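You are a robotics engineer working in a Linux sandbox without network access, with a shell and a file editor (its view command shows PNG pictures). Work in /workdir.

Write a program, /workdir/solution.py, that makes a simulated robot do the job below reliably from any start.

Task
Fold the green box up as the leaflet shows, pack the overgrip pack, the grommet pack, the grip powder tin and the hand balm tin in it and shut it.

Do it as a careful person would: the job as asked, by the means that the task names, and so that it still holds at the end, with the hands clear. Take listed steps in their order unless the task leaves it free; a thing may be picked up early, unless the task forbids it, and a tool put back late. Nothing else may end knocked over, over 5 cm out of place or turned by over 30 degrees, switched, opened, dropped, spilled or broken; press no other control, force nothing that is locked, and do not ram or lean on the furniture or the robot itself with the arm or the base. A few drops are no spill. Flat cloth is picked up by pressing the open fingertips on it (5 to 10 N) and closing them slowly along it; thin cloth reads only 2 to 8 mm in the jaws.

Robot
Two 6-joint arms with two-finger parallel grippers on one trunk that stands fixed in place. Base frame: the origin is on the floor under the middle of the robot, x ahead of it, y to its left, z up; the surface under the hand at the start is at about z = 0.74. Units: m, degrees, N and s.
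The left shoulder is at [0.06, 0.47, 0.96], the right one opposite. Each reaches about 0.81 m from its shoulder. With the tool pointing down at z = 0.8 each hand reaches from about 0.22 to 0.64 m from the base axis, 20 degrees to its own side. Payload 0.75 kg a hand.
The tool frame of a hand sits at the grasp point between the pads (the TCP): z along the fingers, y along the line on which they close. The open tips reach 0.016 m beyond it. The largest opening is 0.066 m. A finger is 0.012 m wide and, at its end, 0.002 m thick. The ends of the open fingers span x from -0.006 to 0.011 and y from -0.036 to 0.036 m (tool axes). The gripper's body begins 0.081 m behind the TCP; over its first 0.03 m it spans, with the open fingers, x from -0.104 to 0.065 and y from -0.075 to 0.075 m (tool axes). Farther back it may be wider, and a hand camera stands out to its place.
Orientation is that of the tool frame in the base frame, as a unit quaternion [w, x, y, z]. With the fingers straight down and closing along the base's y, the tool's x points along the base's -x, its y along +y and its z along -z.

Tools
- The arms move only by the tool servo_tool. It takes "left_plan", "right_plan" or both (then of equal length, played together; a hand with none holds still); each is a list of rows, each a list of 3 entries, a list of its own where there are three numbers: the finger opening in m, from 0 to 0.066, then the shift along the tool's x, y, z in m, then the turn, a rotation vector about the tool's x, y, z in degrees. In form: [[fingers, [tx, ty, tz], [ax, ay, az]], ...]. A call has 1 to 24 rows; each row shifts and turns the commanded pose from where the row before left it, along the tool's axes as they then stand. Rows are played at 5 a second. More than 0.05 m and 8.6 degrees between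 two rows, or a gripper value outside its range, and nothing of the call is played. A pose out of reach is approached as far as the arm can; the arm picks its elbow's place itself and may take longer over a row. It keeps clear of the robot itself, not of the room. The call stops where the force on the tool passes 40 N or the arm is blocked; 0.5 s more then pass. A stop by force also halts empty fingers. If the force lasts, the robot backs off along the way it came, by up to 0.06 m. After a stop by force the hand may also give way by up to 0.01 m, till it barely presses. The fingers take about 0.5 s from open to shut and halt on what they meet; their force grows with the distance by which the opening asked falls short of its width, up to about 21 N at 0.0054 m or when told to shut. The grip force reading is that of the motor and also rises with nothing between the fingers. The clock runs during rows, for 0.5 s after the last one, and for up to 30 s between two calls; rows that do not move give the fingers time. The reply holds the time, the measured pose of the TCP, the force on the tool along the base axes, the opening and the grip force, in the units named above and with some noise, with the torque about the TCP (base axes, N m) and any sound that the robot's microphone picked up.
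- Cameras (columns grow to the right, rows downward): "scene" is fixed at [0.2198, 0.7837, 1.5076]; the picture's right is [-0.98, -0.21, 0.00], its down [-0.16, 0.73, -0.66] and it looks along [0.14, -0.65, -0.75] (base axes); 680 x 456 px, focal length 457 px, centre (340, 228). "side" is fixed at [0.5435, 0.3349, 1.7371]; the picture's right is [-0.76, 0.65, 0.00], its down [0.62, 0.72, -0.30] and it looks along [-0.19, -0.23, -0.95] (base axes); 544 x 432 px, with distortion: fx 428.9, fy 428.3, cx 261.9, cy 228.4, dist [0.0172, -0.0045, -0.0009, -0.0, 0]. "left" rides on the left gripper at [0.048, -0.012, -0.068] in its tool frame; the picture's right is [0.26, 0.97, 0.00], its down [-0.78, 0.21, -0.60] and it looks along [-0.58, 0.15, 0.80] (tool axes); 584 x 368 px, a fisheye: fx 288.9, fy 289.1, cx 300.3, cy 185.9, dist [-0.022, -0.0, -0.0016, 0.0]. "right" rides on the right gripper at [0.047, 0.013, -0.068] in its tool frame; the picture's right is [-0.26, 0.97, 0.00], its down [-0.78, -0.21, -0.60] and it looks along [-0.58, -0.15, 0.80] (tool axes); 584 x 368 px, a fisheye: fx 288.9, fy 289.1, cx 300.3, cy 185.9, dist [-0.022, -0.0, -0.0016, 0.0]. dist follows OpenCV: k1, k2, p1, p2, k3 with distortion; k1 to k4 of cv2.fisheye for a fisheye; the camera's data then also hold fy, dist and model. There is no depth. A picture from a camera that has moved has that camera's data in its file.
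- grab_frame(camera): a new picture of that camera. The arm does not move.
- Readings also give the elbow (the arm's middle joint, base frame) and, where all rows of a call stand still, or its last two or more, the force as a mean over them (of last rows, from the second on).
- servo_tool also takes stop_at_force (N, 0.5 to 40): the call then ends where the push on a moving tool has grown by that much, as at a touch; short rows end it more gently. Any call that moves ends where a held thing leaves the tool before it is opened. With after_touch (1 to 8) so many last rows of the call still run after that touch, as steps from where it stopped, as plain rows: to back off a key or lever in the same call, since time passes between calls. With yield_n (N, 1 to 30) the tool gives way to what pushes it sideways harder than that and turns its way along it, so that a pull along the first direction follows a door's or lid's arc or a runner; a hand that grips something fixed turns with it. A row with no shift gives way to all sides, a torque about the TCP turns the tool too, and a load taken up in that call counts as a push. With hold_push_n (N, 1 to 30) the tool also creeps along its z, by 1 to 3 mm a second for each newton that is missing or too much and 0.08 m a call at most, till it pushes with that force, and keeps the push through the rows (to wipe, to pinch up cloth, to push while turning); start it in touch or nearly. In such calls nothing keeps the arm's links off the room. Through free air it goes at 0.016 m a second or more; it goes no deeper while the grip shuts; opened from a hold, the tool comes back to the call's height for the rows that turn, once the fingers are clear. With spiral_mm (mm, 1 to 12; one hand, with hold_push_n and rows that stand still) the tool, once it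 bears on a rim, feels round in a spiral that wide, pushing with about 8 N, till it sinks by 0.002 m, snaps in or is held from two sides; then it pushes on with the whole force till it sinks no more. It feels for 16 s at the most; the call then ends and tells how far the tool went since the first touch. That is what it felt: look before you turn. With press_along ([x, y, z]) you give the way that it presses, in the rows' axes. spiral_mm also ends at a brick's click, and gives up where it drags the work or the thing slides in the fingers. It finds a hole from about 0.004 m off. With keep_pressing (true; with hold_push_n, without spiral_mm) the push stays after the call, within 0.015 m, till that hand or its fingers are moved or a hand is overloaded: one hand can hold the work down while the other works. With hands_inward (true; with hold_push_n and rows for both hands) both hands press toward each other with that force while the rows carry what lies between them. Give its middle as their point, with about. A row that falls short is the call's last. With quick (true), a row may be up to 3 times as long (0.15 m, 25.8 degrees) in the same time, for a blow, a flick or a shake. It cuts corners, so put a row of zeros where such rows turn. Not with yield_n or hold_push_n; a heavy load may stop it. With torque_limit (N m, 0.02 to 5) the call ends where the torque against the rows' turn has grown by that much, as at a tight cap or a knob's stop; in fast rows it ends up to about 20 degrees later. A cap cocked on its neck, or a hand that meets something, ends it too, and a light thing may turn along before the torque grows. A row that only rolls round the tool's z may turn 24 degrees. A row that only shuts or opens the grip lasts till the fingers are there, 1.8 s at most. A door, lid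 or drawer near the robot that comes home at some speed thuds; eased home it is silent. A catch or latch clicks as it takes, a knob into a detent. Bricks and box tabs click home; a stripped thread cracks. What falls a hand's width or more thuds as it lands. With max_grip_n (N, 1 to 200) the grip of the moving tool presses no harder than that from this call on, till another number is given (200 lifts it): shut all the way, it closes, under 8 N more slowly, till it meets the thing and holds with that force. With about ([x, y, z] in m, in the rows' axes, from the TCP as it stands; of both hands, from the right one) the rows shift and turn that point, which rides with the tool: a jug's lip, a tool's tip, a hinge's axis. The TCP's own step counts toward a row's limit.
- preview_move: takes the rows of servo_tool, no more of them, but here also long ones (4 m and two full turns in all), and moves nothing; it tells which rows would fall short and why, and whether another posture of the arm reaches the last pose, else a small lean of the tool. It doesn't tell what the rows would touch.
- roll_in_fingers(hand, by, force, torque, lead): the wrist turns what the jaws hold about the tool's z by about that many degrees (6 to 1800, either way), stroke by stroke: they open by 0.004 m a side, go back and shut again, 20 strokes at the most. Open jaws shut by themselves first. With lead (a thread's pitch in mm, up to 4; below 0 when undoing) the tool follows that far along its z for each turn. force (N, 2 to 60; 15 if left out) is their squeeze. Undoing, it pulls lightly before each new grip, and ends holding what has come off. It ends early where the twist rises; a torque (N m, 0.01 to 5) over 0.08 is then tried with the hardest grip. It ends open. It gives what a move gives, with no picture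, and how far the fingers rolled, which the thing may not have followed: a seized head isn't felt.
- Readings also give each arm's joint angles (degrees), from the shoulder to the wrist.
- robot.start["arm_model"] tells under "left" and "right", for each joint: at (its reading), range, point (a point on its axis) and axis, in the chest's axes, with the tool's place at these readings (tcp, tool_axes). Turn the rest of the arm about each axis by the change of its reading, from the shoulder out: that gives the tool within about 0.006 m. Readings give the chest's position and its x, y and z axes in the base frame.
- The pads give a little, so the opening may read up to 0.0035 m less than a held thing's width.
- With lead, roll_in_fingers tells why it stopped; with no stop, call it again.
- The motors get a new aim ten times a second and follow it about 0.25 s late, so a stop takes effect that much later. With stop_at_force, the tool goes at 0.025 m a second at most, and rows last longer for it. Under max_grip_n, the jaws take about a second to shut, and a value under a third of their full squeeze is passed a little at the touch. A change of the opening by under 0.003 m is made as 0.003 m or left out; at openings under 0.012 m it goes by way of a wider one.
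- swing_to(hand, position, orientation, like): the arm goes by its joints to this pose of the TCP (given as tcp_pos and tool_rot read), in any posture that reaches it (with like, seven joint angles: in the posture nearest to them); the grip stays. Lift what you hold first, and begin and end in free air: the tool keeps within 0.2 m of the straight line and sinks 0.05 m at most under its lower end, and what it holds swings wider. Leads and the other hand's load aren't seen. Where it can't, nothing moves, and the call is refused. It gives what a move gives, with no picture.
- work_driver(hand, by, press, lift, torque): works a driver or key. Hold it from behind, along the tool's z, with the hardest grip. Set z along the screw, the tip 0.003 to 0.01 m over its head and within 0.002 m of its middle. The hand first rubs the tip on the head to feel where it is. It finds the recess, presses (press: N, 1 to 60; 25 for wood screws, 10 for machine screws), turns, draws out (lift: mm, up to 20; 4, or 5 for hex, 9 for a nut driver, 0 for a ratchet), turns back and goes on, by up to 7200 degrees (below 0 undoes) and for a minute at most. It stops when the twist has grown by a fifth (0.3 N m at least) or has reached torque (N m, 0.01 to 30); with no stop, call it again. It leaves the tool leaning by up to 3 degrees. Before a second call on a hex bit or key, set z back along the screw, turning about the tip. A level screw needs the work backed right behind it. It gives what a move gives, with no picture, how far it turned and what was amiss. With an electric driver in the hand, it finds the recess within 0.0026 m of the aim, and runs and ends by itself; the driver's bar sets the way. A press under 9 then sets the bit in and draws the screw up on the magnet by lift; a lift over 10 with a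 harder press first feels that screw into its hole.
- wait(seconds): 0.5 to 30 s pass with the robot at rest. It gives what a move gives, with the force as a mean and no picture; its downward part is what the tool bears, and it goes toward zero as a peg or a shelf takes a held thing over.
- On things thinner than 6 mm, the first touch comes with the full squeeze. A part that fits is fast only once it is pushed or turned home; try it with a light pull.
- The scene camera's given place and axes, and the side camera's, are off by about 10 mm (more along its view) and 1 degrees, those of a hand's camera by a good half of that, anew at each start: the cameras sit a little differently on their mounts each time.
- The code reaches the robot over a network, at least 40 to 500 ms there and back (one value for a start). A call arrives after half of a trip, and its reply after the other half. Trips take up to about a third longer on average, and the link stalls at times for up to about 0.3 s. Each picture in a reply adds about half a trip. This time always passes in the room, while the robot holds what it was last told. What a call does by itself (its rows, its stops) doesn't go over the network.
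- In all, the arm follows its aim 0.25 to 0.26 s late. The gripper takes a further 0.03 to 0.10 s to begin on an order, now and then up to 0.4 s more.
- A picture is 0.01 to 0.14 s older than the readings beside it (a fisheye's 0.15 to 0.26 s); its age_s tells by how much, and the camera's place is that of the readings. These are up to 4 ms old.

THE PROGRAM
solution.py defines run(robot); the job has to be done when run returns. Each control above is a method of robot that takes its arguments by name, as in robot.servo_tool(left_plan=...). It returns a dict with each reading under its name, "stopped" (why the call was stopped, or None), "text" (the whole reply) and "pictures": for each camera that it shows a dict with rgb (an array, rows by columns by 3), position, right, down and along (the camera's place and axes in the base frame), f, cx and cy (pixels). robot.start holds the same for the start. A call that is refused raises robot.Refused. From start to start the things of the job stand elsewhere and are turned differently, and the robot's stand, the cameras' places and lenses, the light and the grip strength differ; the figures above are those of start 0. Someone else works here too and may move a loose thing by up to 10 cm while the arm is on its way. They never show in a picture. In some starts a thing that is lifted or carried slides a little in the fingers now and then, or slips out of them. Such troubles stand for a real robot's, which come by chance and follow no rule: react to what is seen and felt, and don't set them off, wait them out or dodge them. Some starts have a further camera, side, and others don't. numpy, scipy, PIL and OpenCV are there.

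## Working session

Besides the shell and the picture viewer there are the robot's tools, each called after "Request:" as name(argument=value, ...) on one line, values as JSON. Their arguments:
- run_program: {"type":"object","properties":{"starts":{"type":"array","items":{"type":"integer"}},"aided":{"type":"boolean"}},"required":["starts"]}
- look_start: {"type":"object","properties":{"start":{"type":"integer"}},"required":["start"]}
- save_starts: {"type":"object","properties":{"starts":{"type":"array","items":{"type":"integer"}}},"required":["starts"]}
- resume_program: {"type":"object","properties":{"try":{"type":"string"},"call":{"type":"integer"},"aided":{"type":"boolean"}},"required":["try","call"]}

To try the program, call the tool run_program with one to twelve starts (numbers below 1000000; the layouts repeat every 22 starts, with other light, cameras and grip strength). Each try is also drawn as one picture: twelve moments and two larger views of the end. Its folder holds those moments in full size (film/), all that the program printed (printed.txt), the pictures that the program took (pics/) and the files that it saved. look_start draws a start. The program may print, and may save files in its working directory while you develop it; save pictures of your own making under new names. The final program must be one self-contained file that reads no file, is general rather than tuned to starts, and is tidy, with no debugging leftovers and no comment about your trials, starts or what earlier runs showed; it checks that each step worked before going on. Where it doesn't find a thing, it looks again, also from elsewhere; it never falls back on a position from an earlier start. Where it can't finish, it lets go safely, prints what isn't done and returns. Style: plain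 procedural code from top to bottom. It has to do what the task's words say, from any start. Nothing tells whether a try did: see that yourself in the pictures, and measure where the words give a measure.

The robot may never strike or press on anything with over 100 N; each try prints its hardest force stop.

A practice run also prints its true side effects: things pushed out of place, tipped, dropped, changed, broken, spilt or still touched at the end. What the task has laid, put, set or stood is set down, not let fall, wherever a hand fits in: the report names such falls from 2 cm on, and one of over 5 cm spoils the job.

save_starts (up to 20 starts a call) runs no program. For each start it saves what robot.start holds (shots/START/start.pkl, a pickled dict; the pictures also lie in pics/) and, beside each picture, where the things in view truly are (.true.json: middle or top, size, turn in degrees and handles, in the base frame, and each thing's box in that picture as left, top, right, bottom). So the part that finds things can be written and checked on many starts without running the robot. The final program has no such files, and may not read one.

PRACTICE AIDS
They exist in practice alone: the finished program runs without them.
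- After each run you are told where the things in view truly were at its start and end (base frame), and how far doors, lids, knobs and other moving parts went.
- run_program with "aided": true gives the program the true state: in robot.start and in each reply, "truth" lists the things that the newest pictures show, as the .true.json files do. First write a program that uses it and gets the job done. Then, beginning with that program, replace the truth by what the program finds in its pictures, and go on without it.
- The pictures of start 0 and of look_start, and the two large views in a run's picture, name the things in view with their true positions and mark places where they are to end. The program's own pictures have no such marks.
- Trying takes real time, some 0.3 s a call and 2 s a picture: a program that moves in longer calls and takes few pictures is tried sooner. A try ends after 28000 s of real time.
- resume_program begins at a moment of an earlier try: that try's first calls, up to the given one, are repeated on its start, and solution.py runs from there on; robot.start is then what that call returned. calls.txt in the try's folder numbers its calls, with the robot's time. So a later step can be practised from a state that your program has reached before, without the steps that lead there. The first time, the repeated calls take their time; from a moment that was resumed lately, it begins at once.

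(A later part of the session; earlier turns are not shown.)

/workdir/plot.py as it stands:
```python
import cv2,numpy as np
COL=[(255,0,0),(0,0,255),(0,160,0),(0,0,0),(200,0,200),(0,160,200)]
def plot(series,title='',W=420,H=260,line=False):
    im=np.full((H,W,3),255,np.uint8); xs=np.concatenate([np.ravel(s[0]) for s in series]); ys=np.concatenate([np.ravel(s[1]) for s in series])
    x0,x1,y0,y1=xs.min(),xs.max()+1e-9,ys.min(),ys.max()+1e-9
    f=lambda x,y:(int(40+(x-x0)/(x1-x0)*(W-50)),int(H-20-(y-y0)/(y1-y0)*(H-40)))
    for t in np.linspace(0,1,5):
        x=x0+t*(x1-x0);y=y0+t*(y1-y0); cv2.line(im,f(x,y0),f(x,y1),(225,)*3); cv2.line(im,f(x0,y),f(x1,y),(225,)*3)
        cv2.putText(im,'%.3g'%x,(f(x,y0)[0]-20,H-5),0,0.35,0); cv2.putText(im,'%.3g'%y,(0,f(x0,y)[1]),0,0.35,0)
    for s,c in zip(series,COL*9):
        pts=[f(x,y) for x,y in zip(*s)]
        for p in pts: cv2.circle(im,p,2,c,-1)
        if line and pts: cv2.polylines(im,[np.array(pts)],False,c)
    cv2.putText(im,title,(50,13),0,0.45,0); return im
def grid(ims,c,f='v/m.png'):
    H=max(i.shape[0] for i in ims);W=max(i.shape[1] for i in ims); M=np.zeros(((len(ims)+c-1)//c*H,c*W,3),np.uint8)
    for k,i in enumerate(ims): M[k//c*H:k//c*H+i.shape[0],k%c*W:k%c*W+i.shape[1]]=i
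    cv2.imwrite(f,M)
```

```bash
cd /workdir && cat src/d_see.py src/e_util.py src/f_fold.py
```

```text
# ---------------------------------------------------------------- seeing

def rim_points():
    """Points along the panels' cut edges: panel's number, place in the flat blank, outward way."""
    rims = []
    for number, (name, (_, _, _, outline)) in enumerate(PANELS.items()):
        corners = np.array(outline, float)
        for a, b in zip(corners, np.roll(corners, -1, 0)):
            length = np.linalg.norm(b - a)
            out = np.array([b[1] - a[1], a[0] - b[0]]) / length
            for t in np.linspace(3 / length, 1 - 3 / length, int(length / 4)):
                p = a + t * (b - a)
                if name == "inner wall" and out[1] < -0.9 and 28 < abs(p[0]) < 68:
                    if not 34 < abs(p[0]) < 62:
                        continue
                    p = p + 3 * out
                beyond = tuple(p + 0.5 * out)
                if all(cv2.pointPolygonTest(np.float32(o), beyond, False) < 0 for _, _, _, o in PANELS.values()):
                    rims.append((number, np.r_[p, 0] / 1000, np.r_[out, 0]))
    return [np.array(column) for column in zip(*rims)]


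RIM_PANEL, RIM_AT, RIM_OUT = rim_points()


def mount(hand, x):
    """The hand camera's place and axes in the tool frame."""
    p, R = S[hand]["mount"]
    c = x[PART[hand]]
    return p + c[18:21], turn(c[21:24]) @ R


def camera_pose(pic, x=None):
    x = S["x"] if x is None else x
    name = pic["name"]
    if name in HANDS:
        (p, R), (mp, mR) = true_pose(name, pic["q"][name], x), mount(name, x)
        p, R, c = p + R @ mp, R @ mR, x[PART["jitter"]]
    else:
        (p, R), c = given_pose(pic), x[PART[name]]
    return p + c[:3], turn(c[3:]) @ R


def tagged(pic, name):
    return dict(pic, name=name, q={hand: S[hand]["q"] for hand in HANDS},
                opening={hand: S[hand]["opening"] for hand in HANDS})


def picture(name):
    if name in HANDS:
        take_readings(S["robot"].wait(seconds=0.5))
    return tagged(S["robot"].grab_frame(camera=name)["pictures"][name], name)


def greenness(rgb):
    return (rgb[..., 1] - np.maximum(rgb[..., 0], rgb[..., 2] * 0.95)) / (rgb[..., 1] + rgb[..., 0] + 10.0)


def cross_cuts(pic, pose, points, along, out, reach):
    """Colours across edges, every half pixel from inside out, and pixels moved per metre of the point."""
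    uv = project(pic, pose, points)
    slopes = np.stack([project(pic, pose, points + 1e-5 * e) - uv for e in np.eye(3)], -1) / 1e-5
    normal = unit(np.einsum("nij,nj->ni", slopes, along))[:, ::-1] * [1, -1]
    normal *= np.where(np.einsum("ni,nij,nj->n", normal, slopes, out) < 0, -1, 1)[:, None]
    steps = np.arange(-reach - 5, reach + 5.1, 0.5)
    colours = sample(pic["rgb"], uv[:, None] + normal[:, None] * steps[:, None])
    return colours, np.einsum("ni,nij->nj", normal, slopes)


def strongest(rise, allowed, least):
    """Offset, in pixels, of the best allowed peak in each cut, and whether there is one."""
    middle = rise.shape[1] // 2
    offsets = (np.arange(rise.shape[1]) - middle) / 2
    before, after = np.roll(rise, 1, 1), np.roll(rise, -1, 1)
    peaks = allowed & (rise >= before) & (rise >= after) & (rise > least) & (abs(offsets) <= offsets[-1] - 5)
    best = (np.arange(len(rise)), (rise * peaks / (1 + 2 * (offsets / offsets[-1]) ** 2)).argmax(1))
    fine = 0.25 * (before - after)[best] / ((before - 2 * rise + after)[best] - 1e-9)
    return offsets[best[1]] + fine, peaks[best]


def finger_edges(pic, x, reach):
    """Misses between the fingers' modelled and seen outlines, and their slopes by the estimate."""
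    hand = pic["name"]
    half = pic["opening"][hand] * 500
    lines = []
    for side in (-1, 1):
        for start, way, lengths, out in (
                ((-0.8, half - 0.1, 15.3), (-0.365, 0.101, -1), np.arange(2, 56, 3), -X),
                ((8.8, half + 2.4, 15.3), (0.201, 0.428, -1), np.arange(3, 46, 3), X),
                ((-0.8, half - 0.1, 15.3), (1, 0, 0), np.arange(2, 8.1, 1.5), Z)):
            start, way = np.array(start) * [1, side, 1], np.array(way) * [1, side, 1]
            lines += [((start + s * way) / 1000, way, out) for s in lengths]
    points, along, out = map(np.array, zip(*lines))
    pose = mount(hand, x)
    colours, pull = cross_cuts(pic, pose, points, along, out, reach)
    light = colours[..., 1]
    allowed = (np.roll(light, 8, 1) < 80) & (np.roll(light, -8, 1) > 65)
    miss, found = strongest(gaussian_filter1d(light, 1.5, axis=1, order=1), allowed, 3)
    H = np.zeros((len(points), len(x)))
    H[:, PART[hand]][:, 18:] = -np.c_[pull, np.radians(np.cross(points - pose[0], pull))]
    return miss[found], H[found]


def camera_slopes(pic, x):
    """Shift and turn of the camera for a change in each part of the estimate."""
    p, R = camera_pose(pic, x)
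    slopes = np.zeros((6, len(x)))
    for i in np.r_[PART[pic["name"]], PART["jitter"]]:
        p1, R1 = camera_pose(pic, x + 1e-4 * (np.arange(len(x)) == i))
        slopes[:, i] = np.r_[p1 - p, turn_of(R1 @ R.T)] / 1e-4
    return slopes


def box_edges(pic, x, reach):
    """Misses between the card's modelled and seen edges, and their slopes by the estimate."""
    pose, frames = camera_pose(pic, x), panel_frames(x)
    origins, axes = (np.array([frames[name][i] for name in PANELS])[RIM_PANEL] for i in (0, 1))
    points = origins + np.einsum("nij,nj->ni", axes, RIM_AT)
    out = np.einsum("nij,nj->ni", axes, RIM_OUT)
    sight = unit(pose[0] - points)
    face = axes[:, :, 2] * np.sign((axes[:, :, 2] * sight).sum(1))[:, None]
    points = points - face * CARD / 2 * np.sign((out * sight).sum(1))[:, None]
    colours, pull = cross_cuts(pic, pose, points, np.cross(out, face), out, reach)
    green = greenness(colours)
    allowed = (np.roll(green, 9, 1) > 0.07) & (np.roll(green, -7, 1) < 0.02) & (np.roll(colours[..., 0], -7, 1) > 80)
    miss, found = strongest(gaussian_filter1d(colours[..., 0], 1.5, axis=1, order=1), allowed, 2)
    found &= ~((abs(abs(RIM_AT[:, 0]) - 0.087) < 0.004) & (abs(RIM_AT[:, 1]) < 0.14))
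    H = -np.c_[pull, np.radians(np.cross(points - pose[0], pull))] @ pic["slopes"]
    H[:, :2] = pull[:, :2]
    for number, name in enumerate(PANELS):
        on = RIM_PANEL == number
        while name:
            parent, point, axis, _ = PANELS[name]
            origin, R = frames[name]
            swing = np.cross(R @ axis, points[on] - origin - R @ np.r_[point, 0] / 1000)
            H[on, INDEX.get(name, 2)] = np.radians((swing * pull[on]).sum(1))
            name = parent
    return miss[found], H[found]


def fit(pic, edges, reaches):
    """Correct the estimate so that modelled edges fall on seen ones; returns how many then do."""
    jitter = PART["jitter"]
    S["P"][jitter], S["P"][:, jitter] = 0, 0
    loosen(jitter, JITTER, 0)
    pic["slopes"] = camera_slopes(pic, S["x"])
    root = np.linalg.cholesky(S["P"])
    u = np.zeros(len(root))
    for reach in reaches:
        miss, H = edges(pic, S["x"] + root @ u, reach)
        H = H @ root
        wanted = miss + H @ u
        for width in (reach, reach / 2, reach / 4, reach / 5, reach / 5):
            weight = 1 / (1 + ((wanted - H @ u) / width) ** 2) / max(1, reach / 5) ** 2
            knowledge = np.eye(len(u)) + H.T @ (H * weight[:, None])
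            u = np.linalg.solve(knowledge, H.T @ (weight * wanted))
    S["x"] = S["x"] + root @ u
    S["P"] = root @ np.linalg.solve(knowledge, root.T)
    return int((abs(wanted - H @ u) < 1.2).sum()), len(miss)


def find_blank(pics):
    """Rough place and heading of the flat blank, from pictures laid onto the table."""
    cell = 0.005
    gx, gy = np.meshgrid(np.arange(-0.2, 1.1, cell), np.arange(-0.9, 1.0, cell))
    votes = np.zeros(gx.shape, np.float32)
    for pic in pics:
        rgb = sample(pic["rgb"], project(pic, camera_pose(pic), np.stack([gx, gy, 0 * gx + TABLE], -1)))
        votes += (greenness(rgb) > 0.07) * 1.0 - ((greenness(rgb) < 0.02) & (rgb[..., 0] > 110))
    best = (0, None)
    for heading in range(-180, 180, 3):
        stencil = np.zeros((141, 141), np.float32)
        for _, _, _, outline in PANELS.values():
            corners = np.array(outline) / 1000 / cell @ turn(Z * heading)[:2, :2].T + 70
            cv2.fillPoly(stencil, [np.int32(corners.round())], 1.0)
        _, score, _, (i, j) = cv2.minMaxLoc(cv2.matchTemplate(votes, stencil, cv2.TM_CCORR) / stencil.sum())
        if score > best[0]:
            best = (score, (gx[j + 70, i + 70], gy[j + 70, i + 70], heading))
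    return best


def begin(robot):
    S.clear()
    S.update(robot=robot, left={}, right={}, x=np.zeros(83))
    S["P"] = np.diag([0.03, 0.03, 5] + [0.05] * 14 + ARM_DOUBT * 2 + CAMERA_DOUBT * 2 + JITTER) ** 2
    S["fixed"] = [name for name in ("scene", "side") if name in robot.start["pictures"]]
    take_readings(robot.start)
    for hand in HANDS:
        (p, R), (cp, cR) = forward(hand, S[hand]["q"]), given_pose(robot.start["pictures"][hand])
        S[hand]["mount"] = (R.T @ (cp - p), R.T @ cR)
        restart_command(hand, 0.008, 0.008)


# ---------------------------------------------------------------- basic moves

def attitude(heading, pitch=0.0, roll=0.0, twist=0.0):
    """Tool axes: pointing down, then pitched towards a heading and rolled (fingertips to its left)."""
    return turn(Z * heading) @ turn(X * roll) @ turn(-Y * pitch) @ turn(Z * twist) @ DOWN


def bearing(hand, point):
    return atan(*(point - SHOULDER[hand])[1::-1])


def tool(lean_x, lean_y, twist=0.0):
    """Tool axes on the box: fingertips leaning towards its x and y, closing along its y but for the twist."""
    return box_axes() @ turn(X * lean_y) @ turn(-Y * lean_x) @ turn(Z * twist) @ DOWN


def finger(point, axes, side, gap, push=(0, 0, 0)):
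    """The aim that puts the inner edge of one fingertip (0: the middle between both) at a point of the box."""
    return at(*point) - side * axes[:, 1] * gap / 2000, axes, gap / 1000, box_axes() @ push


def easiest(hand, aims_for, choices, spare=2):
    """The first of the choices whose aims the hand reaches with ease, else the best."""
    return max(choices, key=lambda choice: min(spare, *[room(hand, aim) for aim in aims_for(choice)]))


def raised(aim, height, opening=None):
    return aim[0] + Z * height / 1000, aim[1], aim[2] if opening is None else opening / 1000, np.zeros(3)


def fly(hand, aim, height):
    """Rise to a height in mm over the table, cross to above the aim and come down to it."""
    here = S[hand]["aim"]
    up, over = (raised(a, max(0, height - in_box(a[0])[2])) for a in (here, aim))
    move(hand, up, over, step=0.035)
    move(hand, raised(aim, 0), step=0.02)


def pause(seconds):
    take_readings(S["robot"].wait(seconds=seconds))


def lift_off(hand, height=40):
    move(hand, raised(S[hand]["aim"], 3), raised(S[hand]["aim"], height), step=0.015)


def recover(hand):
    """After a setback: let go, draw the hand back and up, and find its command again."""
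    tip, axes = tip_pose(hand)
    move(hand, (tip + 0.004 * Z, axes, OPEN, 0 * Z), (tip - 0.03 * axes[:, 2],), (tip - 0.05 * axes[:, 2] + 0.05 * Z,),
         step=0.01, free=False)
    swing(hand, *tip_pose(hand))


# ---------------------------------------------------------------- folding

FLANK = {-1: "left", 1: "right"}

# Where the fingers straddle each small panel: a point on its crease, its way out and its length.
STRADDLE = {"lid flap": ((0, 272.5), Y, 45.1)}
for sx, flank in FLANK.items():
    STRADDLE[flank + " back ear"] = ((111 * sx, 73.3), Y, 59.9)
    STRADDLE[flank + " front ear"] = ((108 * sx, -73.3), -Y, 59.9)
    STRADDLE[flank + " side"] = ((86.5 * sx, 0), sx * X, 53.2)
    STRADDLE[flank + " lid wing"] = ((82.5 * sx, 217), sx * X, 44.7)


def straddle(root, out, back, tilt, gap, force=0):
    """The aim with one fingertip on the card behind a crease and the other out beyond the panel."""
    def aim_at(lean, back, tilt, gap, force):
        axes = tool(0, 0, -90 * abs(out[0])) @ turn(Y * lean)
        side = np.sign(axes[:, 1] @ box_axes() @ out)
        point = np.r_[root, 3 + 2.4 * sin(max(tilt, 0)) + 4.8 * abs(sin(lean))] - back * out
        return finger(point, turn(box_axes() @ np.cross(out, Z) * tilt) @ axes, -side, min(66, gap), -force * Z)

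    lean = easiest("left", lambda lean: [aim_at(lean, 5, a, 60, 20) for a in (0, 45)], (0, -8, 8, -16, 16))
    return aim_at(lean, back, tilt, gap, force)


def grip_force(hand):
    return S["reply"][hand + "_finger_force"]


def land(hand, aim):
    """Come down onto the card and build up the aim's push."""
    fly(hand, raised(aim, 8), 75)
    move(hand, raised(aim, 0), between(raised(aim, 0), aim, 0.5), aim, step=0.003, free=False)


def rock(aims):
    """Take the left hand through as many of the aims as it reaches, let the crease set, and leave."""
    move("left", *[aim for aim in aims if room("left", aim) > -1], step=0.002, free=False)
    tell('rocked', 'left'); shot('rocked')
    pause(3)
    last = S["left"]["aim"]
    tip, axes = last[0] + last[1][:, 1] * np.sign(last[1][2, 1]) * (OPEN - last[2]) / 2, last[1]
    move("left", (tip, axes, OPEN, last[3] / 2), step=0.004, free=False)
    lift_off("left", 25)


def pry(crease):
    """Pin the card with one finger, press the other on a panel's edge and rock the hand to raise it."""
    (root, out, length), rest = STRADDLE[crease], max(0, angle(crease))
    reach = length * (cos(rest) - 0.1 * sin(rest))
    back = min(12, 62.5 - reach)
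    force, squeeze = (14, 3) if "ear" in crease else (22, 4.5)
    land("left", straddle(root, out, back, -2, back + reach + 6, force))
    move("left", *[straddle(root, out, back, -2, back + reach - s, force) for s in (0, squeeze)], free=False)
    tell(f'shut {S["left"]["opening"]*1000-reach:.1f}/{back:.1f}', 'left')
    rock([straddle(root, out, back, tilt, back + reach - squeeze - 3 * (tilt > 3 and back > 8), force)
          for tilt in (0, 2, 2, 4, 6, *range(10, 45, 4))])


def pry_by_ear(sx):
    """Raise a side by pushing on the corner of its raised back ear."""
    side, ear = angle(FLANK[sx] + " side"), angle(FLANK[sx] + " back ear")
    root, horn = (86.5 * sx, 73.3 + 38 * cos(ear)), 39.7 * sin(ear)

    def aim_at(a, spare):
        corner = turn(Z * -(a + 14)) @ ([6, -1.5, 0] + turn(Z * a) @ [51.3, horn, 0])
        return straddle(root, sx * X, 6, a + 14, corner[0] - 0.1 * corner[1] + spare, 20)

    land("left", aim_at(side, 9))
    rock([aim_at(side, 0)] + [aim_at(a, -3) for a in np.arange(side, 42, 4)])


def upright(crease):
    """Pin the card with one finger and draw a half-raised panel up against it with the other."""
    root, out, _ = STRADDLE[crease]
    land("left", straddle(root, out, 6, 0, 66, 15))
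    move("left", straddle(root, out, 6, 0, 30, 15), straddle(root, out, 4, 11, 5, 12), step=0.002, free=False)
    tell('upright', 'left')
    pause(4)


def let_go(crease):
    root, out, _ = STRADDLE[crease]
    move("left", straddle(root, out, 4, 8, 6, 8), straddle(root, out, 5, 0, 55, 8), step=0.005, free=False)
    move("left", raised(straddle(root, out, 5, 0, 55), 4), raised(straddle(root, out, 7, 0, 55), 70), step=0.015)


def fold(crease):
    """Crease a small panel as far as it goes, and keep it between the fingers."""
    for _ in range(5):
        try:
            if angle(crease) > 25:
                return upright(crease)
            if "side" in crease and angle(crease) < 10:
                pry_by_ear(STRADDLE[crease][1][0])
            else:
                pry(crease)
        except Setback:
            recover("left")
        look(); tell('rest')
    raise RuntimeError(f"the {crease} does not come up")


def drag(hand, pose):
    """Slide the box, held by one hand, to another place on the table."""
    tip, axes, opening, push = S[hand]["aim"]
    grip, own, start, aims = in_box(tip), box_axes().T @ axes, S["x"][:3].copy(), []
    for t in np.linspace(0.2, 1, 5):
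        S["x"][:3] = start + t * (pose - start)
        aims.append((at(*grip), box_axes() @ own, opening, push))
    move(hand, *aims, step=0.008, free=False)


def tow(crease, pose):
    """Pinch the upright panel that is between the fingers and slide the blank to a pose."""
    root, out, _ = STRADDLE[crease]
    move("left", raised(straddle(root, out, 3, 4, 6), 3), raised(straddle(root, out, 0, 0, 0), 3), step=0.002, free=False)
    drag("left", pose)


def tip_over(sx, sy):
    """Crease the front or back wall: take a side by its corner and tip the blank onto that wall."""
    slope = angle(FLANK[sx] + " side")
    hinge = np.array([0, 76.5 * sy, 1.5])
    pinch = np.array([(86.5 + 45 * cos(slope)) * sx, 68 * sy, 1.5 + 45 * sin(slope)])
    square = tool(-sx * (90 - slope), 0, -90)

    def aim_at(a, gap, force=0, depth=8):
        tipped = turn(-X * sy * a)
        axes = box_axes() @ tipped @ box_axes().T @ square @ turn(Y * sy * (10 + max(0, a - 35)))
        return finger(hinge + tipped @ (pinch - hinge) + axes[:, 2] @ box_axes() * depth, axes, 0, gap, -force * Z)

    fly("left", aim_at(0, 24, depth=-20), 75)
    move("left", aim_at(0, 24), aim_at(0, 0), aim_at(0, 0), step=0.008)
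    for a0 in (0, 25, 50):
        move("left", *[aim_at(a, 0, 8) for a in np.linspace(a0, a0 + 25, 6)], free=False)
        tell(f'tip {a0+25}', 'left'); shot('tip', (180, 20, .5))
    pause(4)
    move("left", *[aim_at(a, 0) for a in np.linspace(75, 0, 12)], aim_at(0, 24), aim_at(0, 24, depth=-25), step=0.008, free=False)
```

```bash
cd /workdir && cat dev/sim.py lsim.py mk
```

```text
"""Local stand-in for the robot (dev only). Needs the src functions in the namespace (exec'ed by lsim.py)."""
import mujoco, pickle
from scipy.spatial.transform import Rotation as Rot
LAY=pickle.load(open('/workdir/layouts.pkl','rb'))
EDGE={0:.175,1:.21,2:.25,3:.21,4:.19,5:.215,6:.24,7:.21,8:.19,9:.19,10:.25,11:.19,12:.285,13:.17,14:.175,15:.215,16:.24,17:.24,18:.24,19:.18,20:.195,21:.18}
ITEM={'overgrip pack':(.45,.2,.7),'grommet pack':(.1,.35,.8),'grip powder tin':(.9,.8,.1),'hand balm tin':(.95,.95,.95)}
def fs(v): return ' '.join('%.6g'%x for x in np.ravel(v))
class Refused(Exception): pass
class Sim:
    Refused=Refused
    def __init__(s,start,k=None,mu=None,err=1.0,pose=None):
        rng=s.rng=np.random.default_rng(start); L=LAY[start%22]; s.startno=start
        s.k=k=k or rng.uniform(.22,.36); s.mu=mu=mu or rng.uniform(.3,.42)
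        s.kp=np.degrees(np.array([2.6,4.8,5.4,2.0,2.3,.6]))*np.exp(rng.normal(0,.12,6)); fr=np.radians(STICK)*s.kp*np.exp(rng.normal(0,.1,6))
        s.sag=SAG*(1+rng.normal(0,.03,6)); s.fr=fr
        assets=''; body=''; act=''; eq=''
        def fing(sg):
            v=[]
            for t in(0,95):
                for x in(-.8-.365*t,8.8+.2*t):
                    for y in(.101*t+.15,2.4+.427*t): v.append([x,sg*y,15.3-t])
            return np.array(v)/1000
        for sg in(1,-1): assets+=f'<mesh name="f{sg}" vertex="{fs(fing(sg))}"/>'
        for h in HANDS:
            def J(i,ax): return f'<joint name="{h}{i}" axis="{fs(ax)}" frictionloss="{fr[i]}" solreffriction=".004 1" solimpfriction=".999 .9999 .001" damping="{s.kp[i]*.09}" armature="{[.1,.4,.4,.14,.05,.02][i]}"/>'
            own='contype="2" conaffinity="5"' if h=='left' else 'contype="4" conaffinity="3"'
            e=np.array([sin(CRANK),0,cos(CRANK)])*UPPER
            def box(n,lo,hi): lo,hi=np.array(lo)/1000,np.array(hi)/1000; return f'<geom name="{h} {n}" type="box" pos="{fs((lo+hi)/2)}" size="{fs((hi-lo)/2)}" mass=".1" {own} rgba=".35 .35 .38 1"/>'
            F=''.join(f'<body gravcomp="1"><joint name="{h}f{sg}" type="slide" axis="0 {sg} 0" range="0 .0335" armature=".24" damping="60"/><geom name="{h} finger{sg}" type="mesh" mesh="f{sg}" mass=".08" {own} rgba="{".5 .3 .3" if sg>0 else ".3 .3 .5"} 1"/><geom name="{h} finger pad{sg}" type="box" pos=".004 {sg*.0008} .0053" size=".0048 .0008 .0098" mass="0" {own}/></body>' for sg in(1,-1))
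            body+=f'''<body pos="{fs(SHOULDER[h])}" gravcomp="1">{J(0,Z)}<geom type="sphere" size=".04" mass=".5" {own} rgba=".3 .3 .3 1"/><body gravcomp="1">{J(1,Y)}<geom name="{h} upper" type="capsule" fromto="0 0 0 {fs(e)}" size=".03" mass=".8" {own} rgba=".3 .3 .3 1"/>
<body pos="{fs(e)}" gravcomp="1">{J(2,Y)}<geom name="{h} fore" type="capsule" fromto="0 0 0 0 0 {FORE}" size=".033" mass=".5" {own} rgba=".3 .3 .3 1"/><body pos="0 0 {FORE}" gravcomp="1">{J(3,Z)}<geom size=".02" mass=".1" {own}/><body gravcomp="1">{J(4,Y)}<geom name="{h} wrist" type="capsule" fromto="0 0 0 0 0 .04" size=".033" mass=".1" {own} rgba=".3 .3 .3 1"/>
<body name="{h}" pos="0 0 {WRIST}" gravcomp="1">{J(5,Z)}{box("palm",[-35,-52,-135],[35,52,-81])}{box("d405",[-104,-23,-125],[-35,23,-81])}{box("fisheye",[30,-29,-95],[65,29,-62])}{F}</body></body></body></body></body></body>'''
            act+=''.join(f'<position joint="{h}{i}" kp="{s.kp[i]}"/>' for i in range(6))+f'<position joint="{h}f1" kp="{4*21/.0054}" forcerange="-42 42"/>'
            eq+=f'<joint joint1="{h}f1" joint2="{h}f-1" solref=".004 1" solimp=".999 .9999 .001"/>'
        def panel(n):
            nonlocal assets
            par,pt,ax,o=PANELS[n]; pp=np.array(PANELS[par][1] if par else (0,0)); o=np.array(o,float)-pt
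            if n=='inner wall': o[:,1]=np.maximum(o[:,1],-51)
            area=cv2.contourArea(np.float32(o))*1e-6
            g=f'name="{n}" mass="{area*.45}" priority="1" friction="{mu} .002 .0001" condim="3" solref=".005 1" solimp=".99 .999 .001" rgba=".2 .6 .35 1" conaffinity="7"'
            if len(o)==4 and abs(area*1e6-np.prod(np.ptp(o,axis=0)))<1: G=f'<geom type="box" pos="{fs(np.r_[o.mean(0),0]/1000)}" size="{fs(np.r_[np.ptp(o,axis=0),3]/2000)}" {g}/>'
            else: assets+=f'<mesh name="{n}" vertex="{fs([np.r_[p,z]/1000 for p in o for z in(-1.5,1.5)])}"/>'; G=f'<geom type="mesh" mesh="{n}" {g}/>'
            kids=''.join(panel(c) for c in PANELS if PANELS[c][0]==n)
            if not par: return G+kids
            return f'<body name="{n}" pos="{fs(np.r_[np.array(pt)-pp,0]/1000)}"><joint name="{n}" axis="{fs(ax)}" range="-.09 1.658" solreflimit=".005 1" solimplimit=".99 .999 .001" armature="2e-5" damping=".004"/>{G}{kids}</body>'
        b=L['green box']; pose=pose or (*b['centre'][:2],b['yaw'])
        body+=f'<body name="floor" pos="{pose[0]} {pose[1]} .7415" euler="0 0 {np.radians(pose[2])}"><freejoint name="box"/>{panel("floor")}</body>'
        for n,c in ITEM.items():
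            t=L[n]; sz=np.array(t['size'])/2
            body+=f'<body name="{n}" pos="{fs(t["centre"])}" euler="0 0 {np.radians(t["yaw"])}"><freejoint name="{n}"/><geom name="{n}" type="{"cylinder" if "tin" in n else "box"}" size="{fs(sz[1:] if "tin" in n else sz)}" mass=".03" friction=".6" condim="4" rgba="{fs(c)} 1" conaffinity="7"/></body>'
        t=L['goods board']; e=EDGE[start%22]
        body+=f'<geom name="board" type="box" pos="{fs(t["centre"][:2])} .744" size=".075 .12 .004" euler="0 0 {np.radians(t["yaw"])}" rgba=".55 .33 .15 1" conaffinity="7"/><geom name="table" type="box" pos="{e+.4} 0 .69" size=".4 .9 .05" friction=".8" rgba=".85 .75 .55 1" conaffinity="7"/><geom name="platform" type="box" pos="-.03 0 .795" size=".2 .7 .035" rgba=".2 .2 .22 1" conaffinity="7"/>'
        s.xml=f'<mujoco><compiler angle="radian"/><option timestep=".002" cone="elliptic" impratio="20" integrator="implicitfast" noslip_iterations="3"/><default><geom solref=".005 1" solimp=".99 .999 .001"/></default><asset>{assets}</asset><worldbody>{body}</worldbody><actuator>{act}</actuator><equality>{eq}</equality></mujoco>'
        m=s.m=mujoco.MjModel.from_xml_string(s.xml); d=s.d=mujoco.MjData(m)
        s.cj=np.array([m.joint(n).id for n in CREASES]); s.cq=m.jnt_qposadr[s.cj]
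        ln={'front wall':172,'wall top':167,'inner wall':167,'back wall':172,'lid':165,'lid flap':155}
        m.jnt_stiffness[s.cj]=[k/146*ln.get(n,48 if 'ear' in n else 130 if 'wing' in n else 146) for n in CREASES]
        s.rest=np.zeros(14); s.locked=False; s.notes={}; s.film=[]; s.sound=[]; s.hardest=0
        s.qa={h:m.joint(h+'0').qposadr[0] for h in HANDS}; s.off={h:rng.normal(0,1,6)*[.07,.07,.1,.2,.15,.3]*err for h in HANDS}
        s.cmd={}; s.qc={}; s.g={}; s.gc={}; s.lag={}; s.gmax=42*rng.uniform(.85,1.15)
        for h,p in zip(HANDS,([.34,.10,1.04],[.325,-.14,1.04])):
            s.cmd[h]=(np.array(p),DOWN.copy()); s.lag[h]=s.qc[h]=q=inverse(h,*s.cmd[h]); s.g[h]=s.gc[h]=OPEN
            d.qpos[s.qa[h]:s.qa[h]+8]=np.r_[np.radians(q+s.sag*weight_on(q)*.7),.033,.033]
        m.actuator_forcerange[[6,13]]=-s.gmax,s.gmax
        s.run(.5); s.start=s.reply()
    def angles(s): return np.degrees(s.d.qpos[s.cq])
    def run(s,T,goal=None):
        m,d=s.m,s.d; n=int(round(T/.02)); q0=dict(s.qc); sag={}
        for h in HANDS:
            w=weight_on(s.qc[h])+[0,1.2,0,0,0,0]; sag[h]=s.sag*w
            if hasattr(s,'F'): w=w+.6*np.degrees(jacobian(s.qc[h])[:3].T@s.F[h])
            m.dof_frictionloss[m.joint(h+'1').dofadr[0]]=s.fr[1]+np.radians(RUB[1]*abs(w[1]))*s.kp[1]
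        for i in range(n):
            for j,h in enumerate(HANDS):
                if goal and h in goal: s.qc[h]=q0[h]+(goal[h]-q0[h])*(i+1)/n
                s.lag[h]=s.lag[h]+(s.qc[h]-s.lag[h])*.2; s.gc[h]+=np.clip(s.g[h]-s.gc[h],-.0026,.0026)
                d.ctrl[7*j:7*j+6]=np.radians(s.lag[h]+sag[h]); d.ctrl[7*j+6]=s.gc[h]/2
            mujoco.mj_step(m,d,10); a=s.angles()
            s.rest=np.maximum(s.rest,.58*(a-12)); s.rest+=np.maximum(0,.667*(a-12)-s.rest)*.02/4
            if not s.locked and abs(a[:3].sum()-270)<4 and abs(a[0]-90)<6: s.locked=True; s.sound.append('click'); s.rest[:3]=90; m.jnt_stiffness[s.cj[:3]]=3
            m.qpos_spring[s.cq]=np.radians(s.rest)
        s.watch()
    def contacts(s):
        out={}; f=np.zeros(6)
        for i in range(s.d.ncon):
            c=s.d.contact[i]; mujoco.mj_contactForce(s.m,s.d,i,f); a,b=[s.m.geom(g).name.replace(' pad','') for g in c.geom]
            w=c.frame.reshape(3,3).T@f[:3]
            if a>b: a,b,w=b,a,-w
            out[a,b]=out.get((a,b),0)+w
        return out
    def watch(s):
        s.F={h:np.zeros(3) for h in HANDS}
        for (a,b),w in s.contacts().items():
            n=np.linalg.norm(w); ab=a+'/'+b
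            for h in HANDS: s.F[h]+=w*(b.startswith(h+' finger')-a.startswith(h+' finger'))
            arm=[x.split()[0] in HANDS and x not in PANELS for x in(a,b)]
            if n>.02 and (all(arm) or any(x in ab for x in('palm','d405','fisheye','wrist','fore','upper','platform')) or 'board' in ab and not any(x in ab for x in ITEM)): s.notes[ab]=max(s.notes.get(ab,0),round(n,1))
        s.hardest=max(s.hardest,*[np.linalg.norm(f) for f in s.F.values()])
    def read_force(s,h):
        q=np.degrees(s.d.qpos[s.qa[h]:s.qa[h]+6]); j=7*HANDS.index(h)
        return -np.linalg.pinv(np.degrees(jacobian(q)[:3]).T)@s.d.actuator_force[j:j+6]
    def reply(s,stopped=None):
        r={'t':s.d.time,'stopped':stopped,'text':' '.join(s.sound),'pictures':{}}
        if s.sound: r['sound']=s.sound
        s.sound=[]
        for j,(h,side) in enumerate(zip(HANDS,(-1,1))):
            q=np.degrees(s.d.qpos[s.qa[h]:s.qa[h]+6])+s.off[h]; p,R=forward(h,q)
            r.update({h+'_joint angles':np.insert(q*[side,1,1,side,1,side],2,0).round(1),h+'_tcp_pos':p,h+'_opening':s.d.qpos[s.qa[h]+6:s.qa[h]+8].sum(),h+'_contact_force':s.read_force(h),h+'_mean force':s.read_force(h),h+'_finger_force':round(abs(s.d.actuator_force[7*j+6])/2,1)})
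        R=s.d.body('floor').xmat.reshape(3,3)
        r['truth']=[dict(name='green box',centre=s.d.body('floor').xpos.copy(),yaw=round(atan(R[1,0],R[0,0]),1),tilt=round(np.degrees(np.arccos(min(1,R[2,2])))))]+[dict(name='green box '+n,now=a) for n,a in zip(CREASES,s.angles())]
        for n in ITEM: R=s.d.body(n).xmat.reshape(3,3); r['truth'].append(dict(name=n,centre=s.d.body(n).xpos.copy(),yaw=atan(R[1,0],R[0,0])))
        r['truth'].append(LAY[s.startno%22]['goods board'])
        return r
    def servo_tool(s,left_plan=None,right_plan=None,max_grip_n=None,stop_at_force=None):
        plans={h:p for h,p in zip(HANDS,(left_plan,right_plan)) if p}; stopped=None; jit={h:s.rng.normal(0,1,6)*([4e-4]*3+[.15]*3) for h in HANDS}
        for h in plans:
            if max_grip_n: s.m.actuator_forcerange[7*HANDS.index(h)+6]=-min(s.gmax,2*max_grip_n),s.gmax
        for i in range(len(list(plans.values())[0])):
            goal={}
            for h,plan in plans.items():
                g,sh,tu=plan[i]; p,R=s.cmd[h]; s.cmd[h]=(p+R@sh,R@turn(tu)); q=inverse(h,s.cmd[h][0]+jit[h][:3],turn(jit[h][3:])@s.cmd[h][1])
                goal[h]=np.clip(q,[-175,-104,12,-175,-105,-175],[175,70,178,175,126,175])-s.off[h]
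                if g<=0: s.g[h]=-.006
                elif abs(g-s.g[h])>=.0015: s.g[h]=min(OPEN,s.g[h]+np.sign(g-s.g[h])*max(.003,abs(g-s.g[h])))
            s.run(.2,goal)
            if max(np.linalg.norm(s.F[h]) for h in plans)>40: 
                stopped='force'
                for h in plans: q=np.degrees(s.d.qpos[s.qa[h]:s.qa[h]+6]); s.qc[h]=q; s.cmd[h]=forward(h,q+s.off[h])
                break
        s.run(.8); return s.reply(stopped)
    def swing_to(s,hand,position,orientation):
        s.cmd[hand]=(np.array(position),Rot.from_quat(np.roll(orientation,-1)).as_matrix()); s.run(1.5,{hand:inverse(hand,*s.cmd[hand])-s.off[hand]}); s.run(.8); return s.reply()
    def wait(s,seconds): s.run(seconds); return s.reply()
    def grab_frame(s,camera): return s.reply()
    def state(s): return pickle.dumps({k:v for k,v in s.__dict__.items() if k!='film'})
    def restore(s,b): s.__dict__.update(pickle.loads(b))
    def view(s,az,el,span=.36,at_=(0,0,.05),W=320,H=240,tag=''):
        b=s.d.body('floor'); R=b.xmat.reshape(3,3); R=turn(Z*atan(R[1,0],R[0,0])); c=b.xpos+R@at_
        f=-R@[cos(az)*cos(el),sin(az)*cos(el),sin(el)]; r=R@[-sin(az),cos(az),0]; dn=np.cross(f,r); D=.9
        u,v=np.meshgrid((np.arange(W)-W/2)/W*span/D,(np.arange(H)-H/2)/W*span/D); vec=unit(f+u[...,None]*r+v[...,None]*dn)
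        gid=np.zeros(W*H,np.int32); dist=np.zeros(W*H); nor=np.zeros(W*H*3); s.m.geom_group[[s.m.geom(n).id for n in('platform','left upper','right upper','left fore','right fore')]]=3
        mujoco.mj_multiRay(s.m,s.d,c-f*D,vec.ravel(),np.array([1,1,1,0,0,0],np.uint8),1,-1,gid,dist,nor,W*H,5.)
        nor=nor.reshape(-1,3); sh=.55+.55*(nor@unit(-f*.6-dn*.7+r*.35)); im=np.where(gid[:,None]<0,1,s.m.geom_rgba[gid,:3]*sh[:,None]).reshape(H,W,3); g=gid.reshape(H,W)
        im[(g!=np.roll(g,1,0))|(g!=np.roll(g,1,1))]*=.45
        im=np.ascontiguousarray(np.clip(im[...,::-1]*255,0,255)).astype(np.uint8); cv2.putText(im,tag,(3,13),0,.45,(0,0,200),1); return im
"""python lsim.py exp.py[,more.py] start [start...] : runs the experiment's run() in the local sim"""
import glob,sys,time,os
os.environ['OMP_NUM_THREADS']=os.environ['OPENBLAS_NUM_THREADS']='1'
for f in sorted(glob.glob('/workdir/src/*.py'))+['dev/dbg.py','dev/sim.py']+sys.argv[1].split(','): exec(compile(open(f).read(),f,'exec'))
from plot import grid
LOCAL=True
def shot(tag,*views,**k):
    if os.environ.get('V'):
        for v in views or [(-60,30)]: SIM.film.append(SIM.view(*v,tag=tag,**k))
for n in sys.argv[2:]:
    t=time.time(); SIM=Sim(int(n),**eval(os.environ.get('P','{}'))); print(f'--- start {n} k={SIM.k:.2f} mu={SIM.mu:.2f}')
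    try: run(Counting(SIM))
    except RuntimeError as e: print('ERROR',e)
    print(f'sim {SIM.d.time:.0f}s real {time.time()-t:.0f}s hardest {SIM.hardest:.0f}',SIM.notes or '')
    if SIM.film: grid(SIM.film,int(os.environ['V']))
#!/bin/bash
cat src/*.py dev/dbg.py $@ > solution.py; echo "run=quiet(run)" >> solution.py
```

```bash
cd /workdir && cat dev/dbg.py dev/y1.py dev/r1.py dev/x1.py; ls dev st start0/pics
```

```text
import pickle, sys, os
np.set_printoptions(precision=1,suppress=True,linewidth=200)
SHORT={'front wall':'F','wall top':'T','inner wall':'I','back wall':'B','lid':'Lid','lid flap':'Fl','left side':'LS','right side':'RS','left front ear':'LFE','left back ear':'LBE','right front ear':'RFE','right back ear':'RBE','left lid wing':'LW','right lid wing':'RW'}
TRUTH={}; LOG=[]; LOCAL=False; TOLD={}
def truth_of(reply):
    return {t['name'].replace('green box ',''):t for t in reply.get('truth') or []}
def shot(*a,**k): pass
def vs(v,f='%.0f'): return ','.join(f%x for x in v)
def tell(tag,*hands):
    T=TRUTH; b=T['green box']; now={SHORT[n]:T[n]['now'] for n in SHORT if n in T}
    now.update(x=b['centre'][0]*1000,y=b['centre'][1]*1000,yaw=b['yaw'],tilt=b['tilt'])
    s=' '.join(f"{n}={v:.0f}" for n,v in now.items() if abs(v-TOLD.get(n,0))>1.2); TOLD.update({n:v for n,v in now.items() if abs(v-TOLD.get(n,0))>1.2})
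    for h in hands: s+=f" |{h[0]} miss {vs(in_box(tip_pose(h)[0])-in_box(S[h]['aim'][0]))} g{S[h]['opening']*1000:.0f}/{S['reply'][h+'_finger_force']:.0f}"+('' if LOCAL else f" F {vs(S['reply'][h+'_contact_force']@box_axes())}")
    if LOCAL:
        if hands: s+=' |'+' '.join(f"{SHORT.get(a,a)}/{SHORT.get(b,b)}:{np.linalg.norm(w):.0f}".replace('left finger','L').replace('right finger','R') for (a,b),w in SIM.contacts().items() if np.linalg.norm(w)>.6 and ('table' not in(a,b) or 'finger' in a+b))
        if SIM.notes: s+=f' !!{SIM.notes}'.replace('np.float64',''); SIM.notes={}
    print(f"[{S['reply']['t']:.0f}] {tag}: {s}",S['reply']['stopped'] or '',[v for k,v in S['reply'].items() if 'sound' in k or 'heard' in k] or '')
class Counting:
    def __init__(s,r): s.r=r; s.start=r.start; s.Refused=r.Refused; TRUTH.clear(); TOLD.clear(); TRUTH.update(truth_of(r.start))
    def __getattr__(s,n):
        f=getattr(s.r,n)
        def g(**k):
            v=f(**k); S['calls']=S.get('calls',0)+1
            if v.get('truth'): TRUTH.update(truth_of(v))
            if not LOCAL: LOG.append(dict({k:x for k,x in v.items() if k!='pictures'},call=S['calls'],tool=n,camera=k.get('camera'),x=S['x'].copy(),cmd={h:S[h].get('command') for h in HANDS},aim={h:S[h].get('aim') for h in HANDS},lead={h:S[h].get('lead') for h in HANDS}))
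            return v
        return g
def save(name):
    S['truth']=dict(TRUTH)
    if LOCAL: pickle.dump(({k:v for k,v in S.items() if k!='robot'},SIM.state()),open(f'/workdir/st/{name}_{SIM.startno}.pkl','wb'))
    else: pickle.dump({k:v for k,v in S.items() if k!='robot'},open(name+'.pkl','wb')); print('saved',name,'call',S.get('calls'))
def load(robot,path):
    S.clear()
    if LOCAL: s,b=pickle.load(open(f'/workdir/st/{os.path.basename(path)[:-4]}_{SIM.startno}.pkl','rb')); SIM.restore(b); S.update(s)
    else: S.update(pickle.load(open(path,'rb')))
    S['robot']=robot; TRUTH.update(S.get('truth',{})); TRUTH.update(truth_of(S['reply']))
def quiet(f):
    def g(robot):
        try: f(Counting(robot))
        except Exception:
            import traceback; print(traceback.format_exc()[-400:])
        pickle.dump(LOG,open('log.pkl','wb'))
        pass
    return g
def true_box(): b=TRUTH['green box']; return np.r_[b['centre'][:2],b['yaw']]
def local_begin(robot):
    S.clear(); S.update(robot=robot,left={},right={},x=np.zeros(83),P=np.eye(83)*1e-8,fixed=[]); take_readings(robot.start)
    for h in HANDS: restart_command(h,0.008,0.008)
    S['bias']=np.zeros(3); cheat()
    for h in HANDS: swing(h,*tip_pose(h))
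def cheat():
    S['x'][:3]=true_box()+S['bias']+(SIM.rng.normal(0,1,3)*[5e-4,5e-4,.15] if LOCAL else 0)
    for n in CREASES:
        if n in TRUTH: S['x'][INDEX[n]]=TRUTH[n]['now']
def look(*a,**k):
    if not LOCAL: S['robot'].grab_frame(camera='side' if 'side' in S['fixed'] else 'scene')
    cheat()
def pose_for(front,least):
    t=TRUTH['goods board']; R=turn(Z*t['yaw']); e=EDGE[SIM.startno%22] if LOCAL else S['edge']
    pts=np.array([t['centre']+R@[a,b,0] for a in np.linspace(-.075,.075,9) for b in np.linspace(-.12,.12,13)])
    for cy in np.arange(least,.4,.005):
        yaw=-8; cx=max(.39,e+.12)
        b=(pts-[cx,cy,0])@turn(Z*yaw)*1000
        if not((abs(b[:,0])<100)&(b[:,1]>-front)).any(): return np.array([cx,cy,yaw])+S['bias']
def first():
    move('right',([.3,-.35,.98],))
    fold('right back ear'); tow('right back ear',pose_for(215,.2)); let_go('right back ear'); look(); tell('drag'); save('A')
def folds(*names):
    for n in names: print(n); fold(n); let_go(n); look(); tell('rest')
def run(robot):
    local_begin(robot); first()
    folds('left back ear','right front ear','left front ear'); save('ears'); folds('left side','right side'); save('sides')
    tip_over(-1,1); look(); tell('rest'); tip_over(-1,-1); look(); tell('rest'); save('walls')
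def seen(): S['robot'].grab_frame(camera='left'); cheat()
def run(robot):
    load(robot,'/workdir/runs/031_start1/LFE.pkl')
    for n in('lid flap','left lid wing','left front ear'):
      try:
        root,out,_=STRADDLE[n]
        land("left", straddle(root, out, 6, 0, 66, 12)); seen()
        move("left", straddle(root, out, 6, 0, 30, 12), straddle(root, out, 6, 11, 8, 10), step=0.002, free=False); tell(n,'left')
        for t in(25,35,45):
            move("left", straddle(root, out, 6, t, 8, 10), step=0.002, free=False); tell(f'{t}','left')
        pause(3)
        move("left", straddle(root, out, 6, 11, 30, 10),straddle(root, out, 6, 0, 55, 8), step=0.004, free=False); lift_off('left',70); tell('rest')
      except Setback as e: print(e); recover('left')
def setup(robot):
    begin(robot)
    pics=[tagged(p,n) for n,p in robot.start['pictures'].items()]
    print([fit(p,finger_edges,(40,25,12,6,3,3)) for p in pics if p['name'] in HANDS])
    S['x'][:3]=find_blank(pics)[1]
    print([fit(p,box_edges,(25,15,8,4,3)) for p in pics])
    for h,o,sg in(('left','right',1),('right','left',-1)):
        move(o,([0.3,-sg*0.42,1.0],attitude(sg*15)),step=0.04)
        for (x,y,z),pitch,roll,tw in(((0,110,110),-5,0,-70),((-30,100,80),25,10,-30),((-30,80,90),0,0,70),((-20,120,80),35,-10,50),((0,100,70),5,0,0)):
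            p=at(x,sg*y,z); R=attitude(bearing(h,p),pitch+5*(sg<0),sg*roll,sg*tw)
            move(h,(p,R)); pic=picture(h); n=fit(pic,finger_edges,(4,3)),fit(pic,box_edges,(25,12,6,3,3))
            print(h,n,'miss',1000*(forward(h,S[h]['q'])[0]-forward(h,S[h]['aim_q'])[0]))
    print(S['x'][:3]*[1000,1000,1])
def run(robot):
    setup(robot)
    yaw=S['x'][2]
    RR=attitude(yaw+90,35); RL=attitude(yaw-90,25,-12)
    move('right',(at(0,-55,40),RR)); tell('r',None,'right')
    move('left',(at(113,40,80),RL)); tell('l','scene','left')
    save('s1')
    for z in(12,8,6,4,2,0,-2):
        move('right',(at(0,-55,z),),step=0.005,free=z>7); tell(f'z{z}',None,'right')
    p=tip_pose('right')[0]; move('right',(p,None,None,-10*Z),free=False); tell('press',None,'right')
    s=np.sign(RL[:,1]@box_axes()[:,0]); off=RL[:,1]*s*0.033
    for z in(12,6,3,1,-1,-3):
        move('left',(at(146,40,z)-off,),step=0.005,free=z>5); tell(f'z{z} {in_box(tip_pose("left")[0]+off)}',None,'left')
    robot.grab_frame(camera='left')
    for x,z in((141,-1),(137,-1),(136,2),(136,6),(135,12),(132,20),(129,27)):
        move('left',(at(x,40,z)-off,),step=0.003,free=False); tell(f'{x,z} {in_box(tip_pose("left")[0]+off)}','left','left')
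    robot.grab_frame(camera='right');robot.grab_frame(camera='scene')
    move('left',(at(150,40,27)-off,),step=0.005); tell('released','left','left')
dev:
base.py
cam.py
dbg.py
e2.py
e3.py
outline.py
r1.py
r2.py
r3.py
sim.py
x1.py
x2.py
x3.py
x_prim.py
y0.py
y1.py

st:
A_0.pkl
ears_0.pkl
fric.pkl
sides_0.pkl
sides_1.pkl
sides_2.pkl

start0/pics:
000_left.json
000_left.png
000_right.json
000_right.png
000_scene.json
000_scene.png
000_side.json
000_side.png
```

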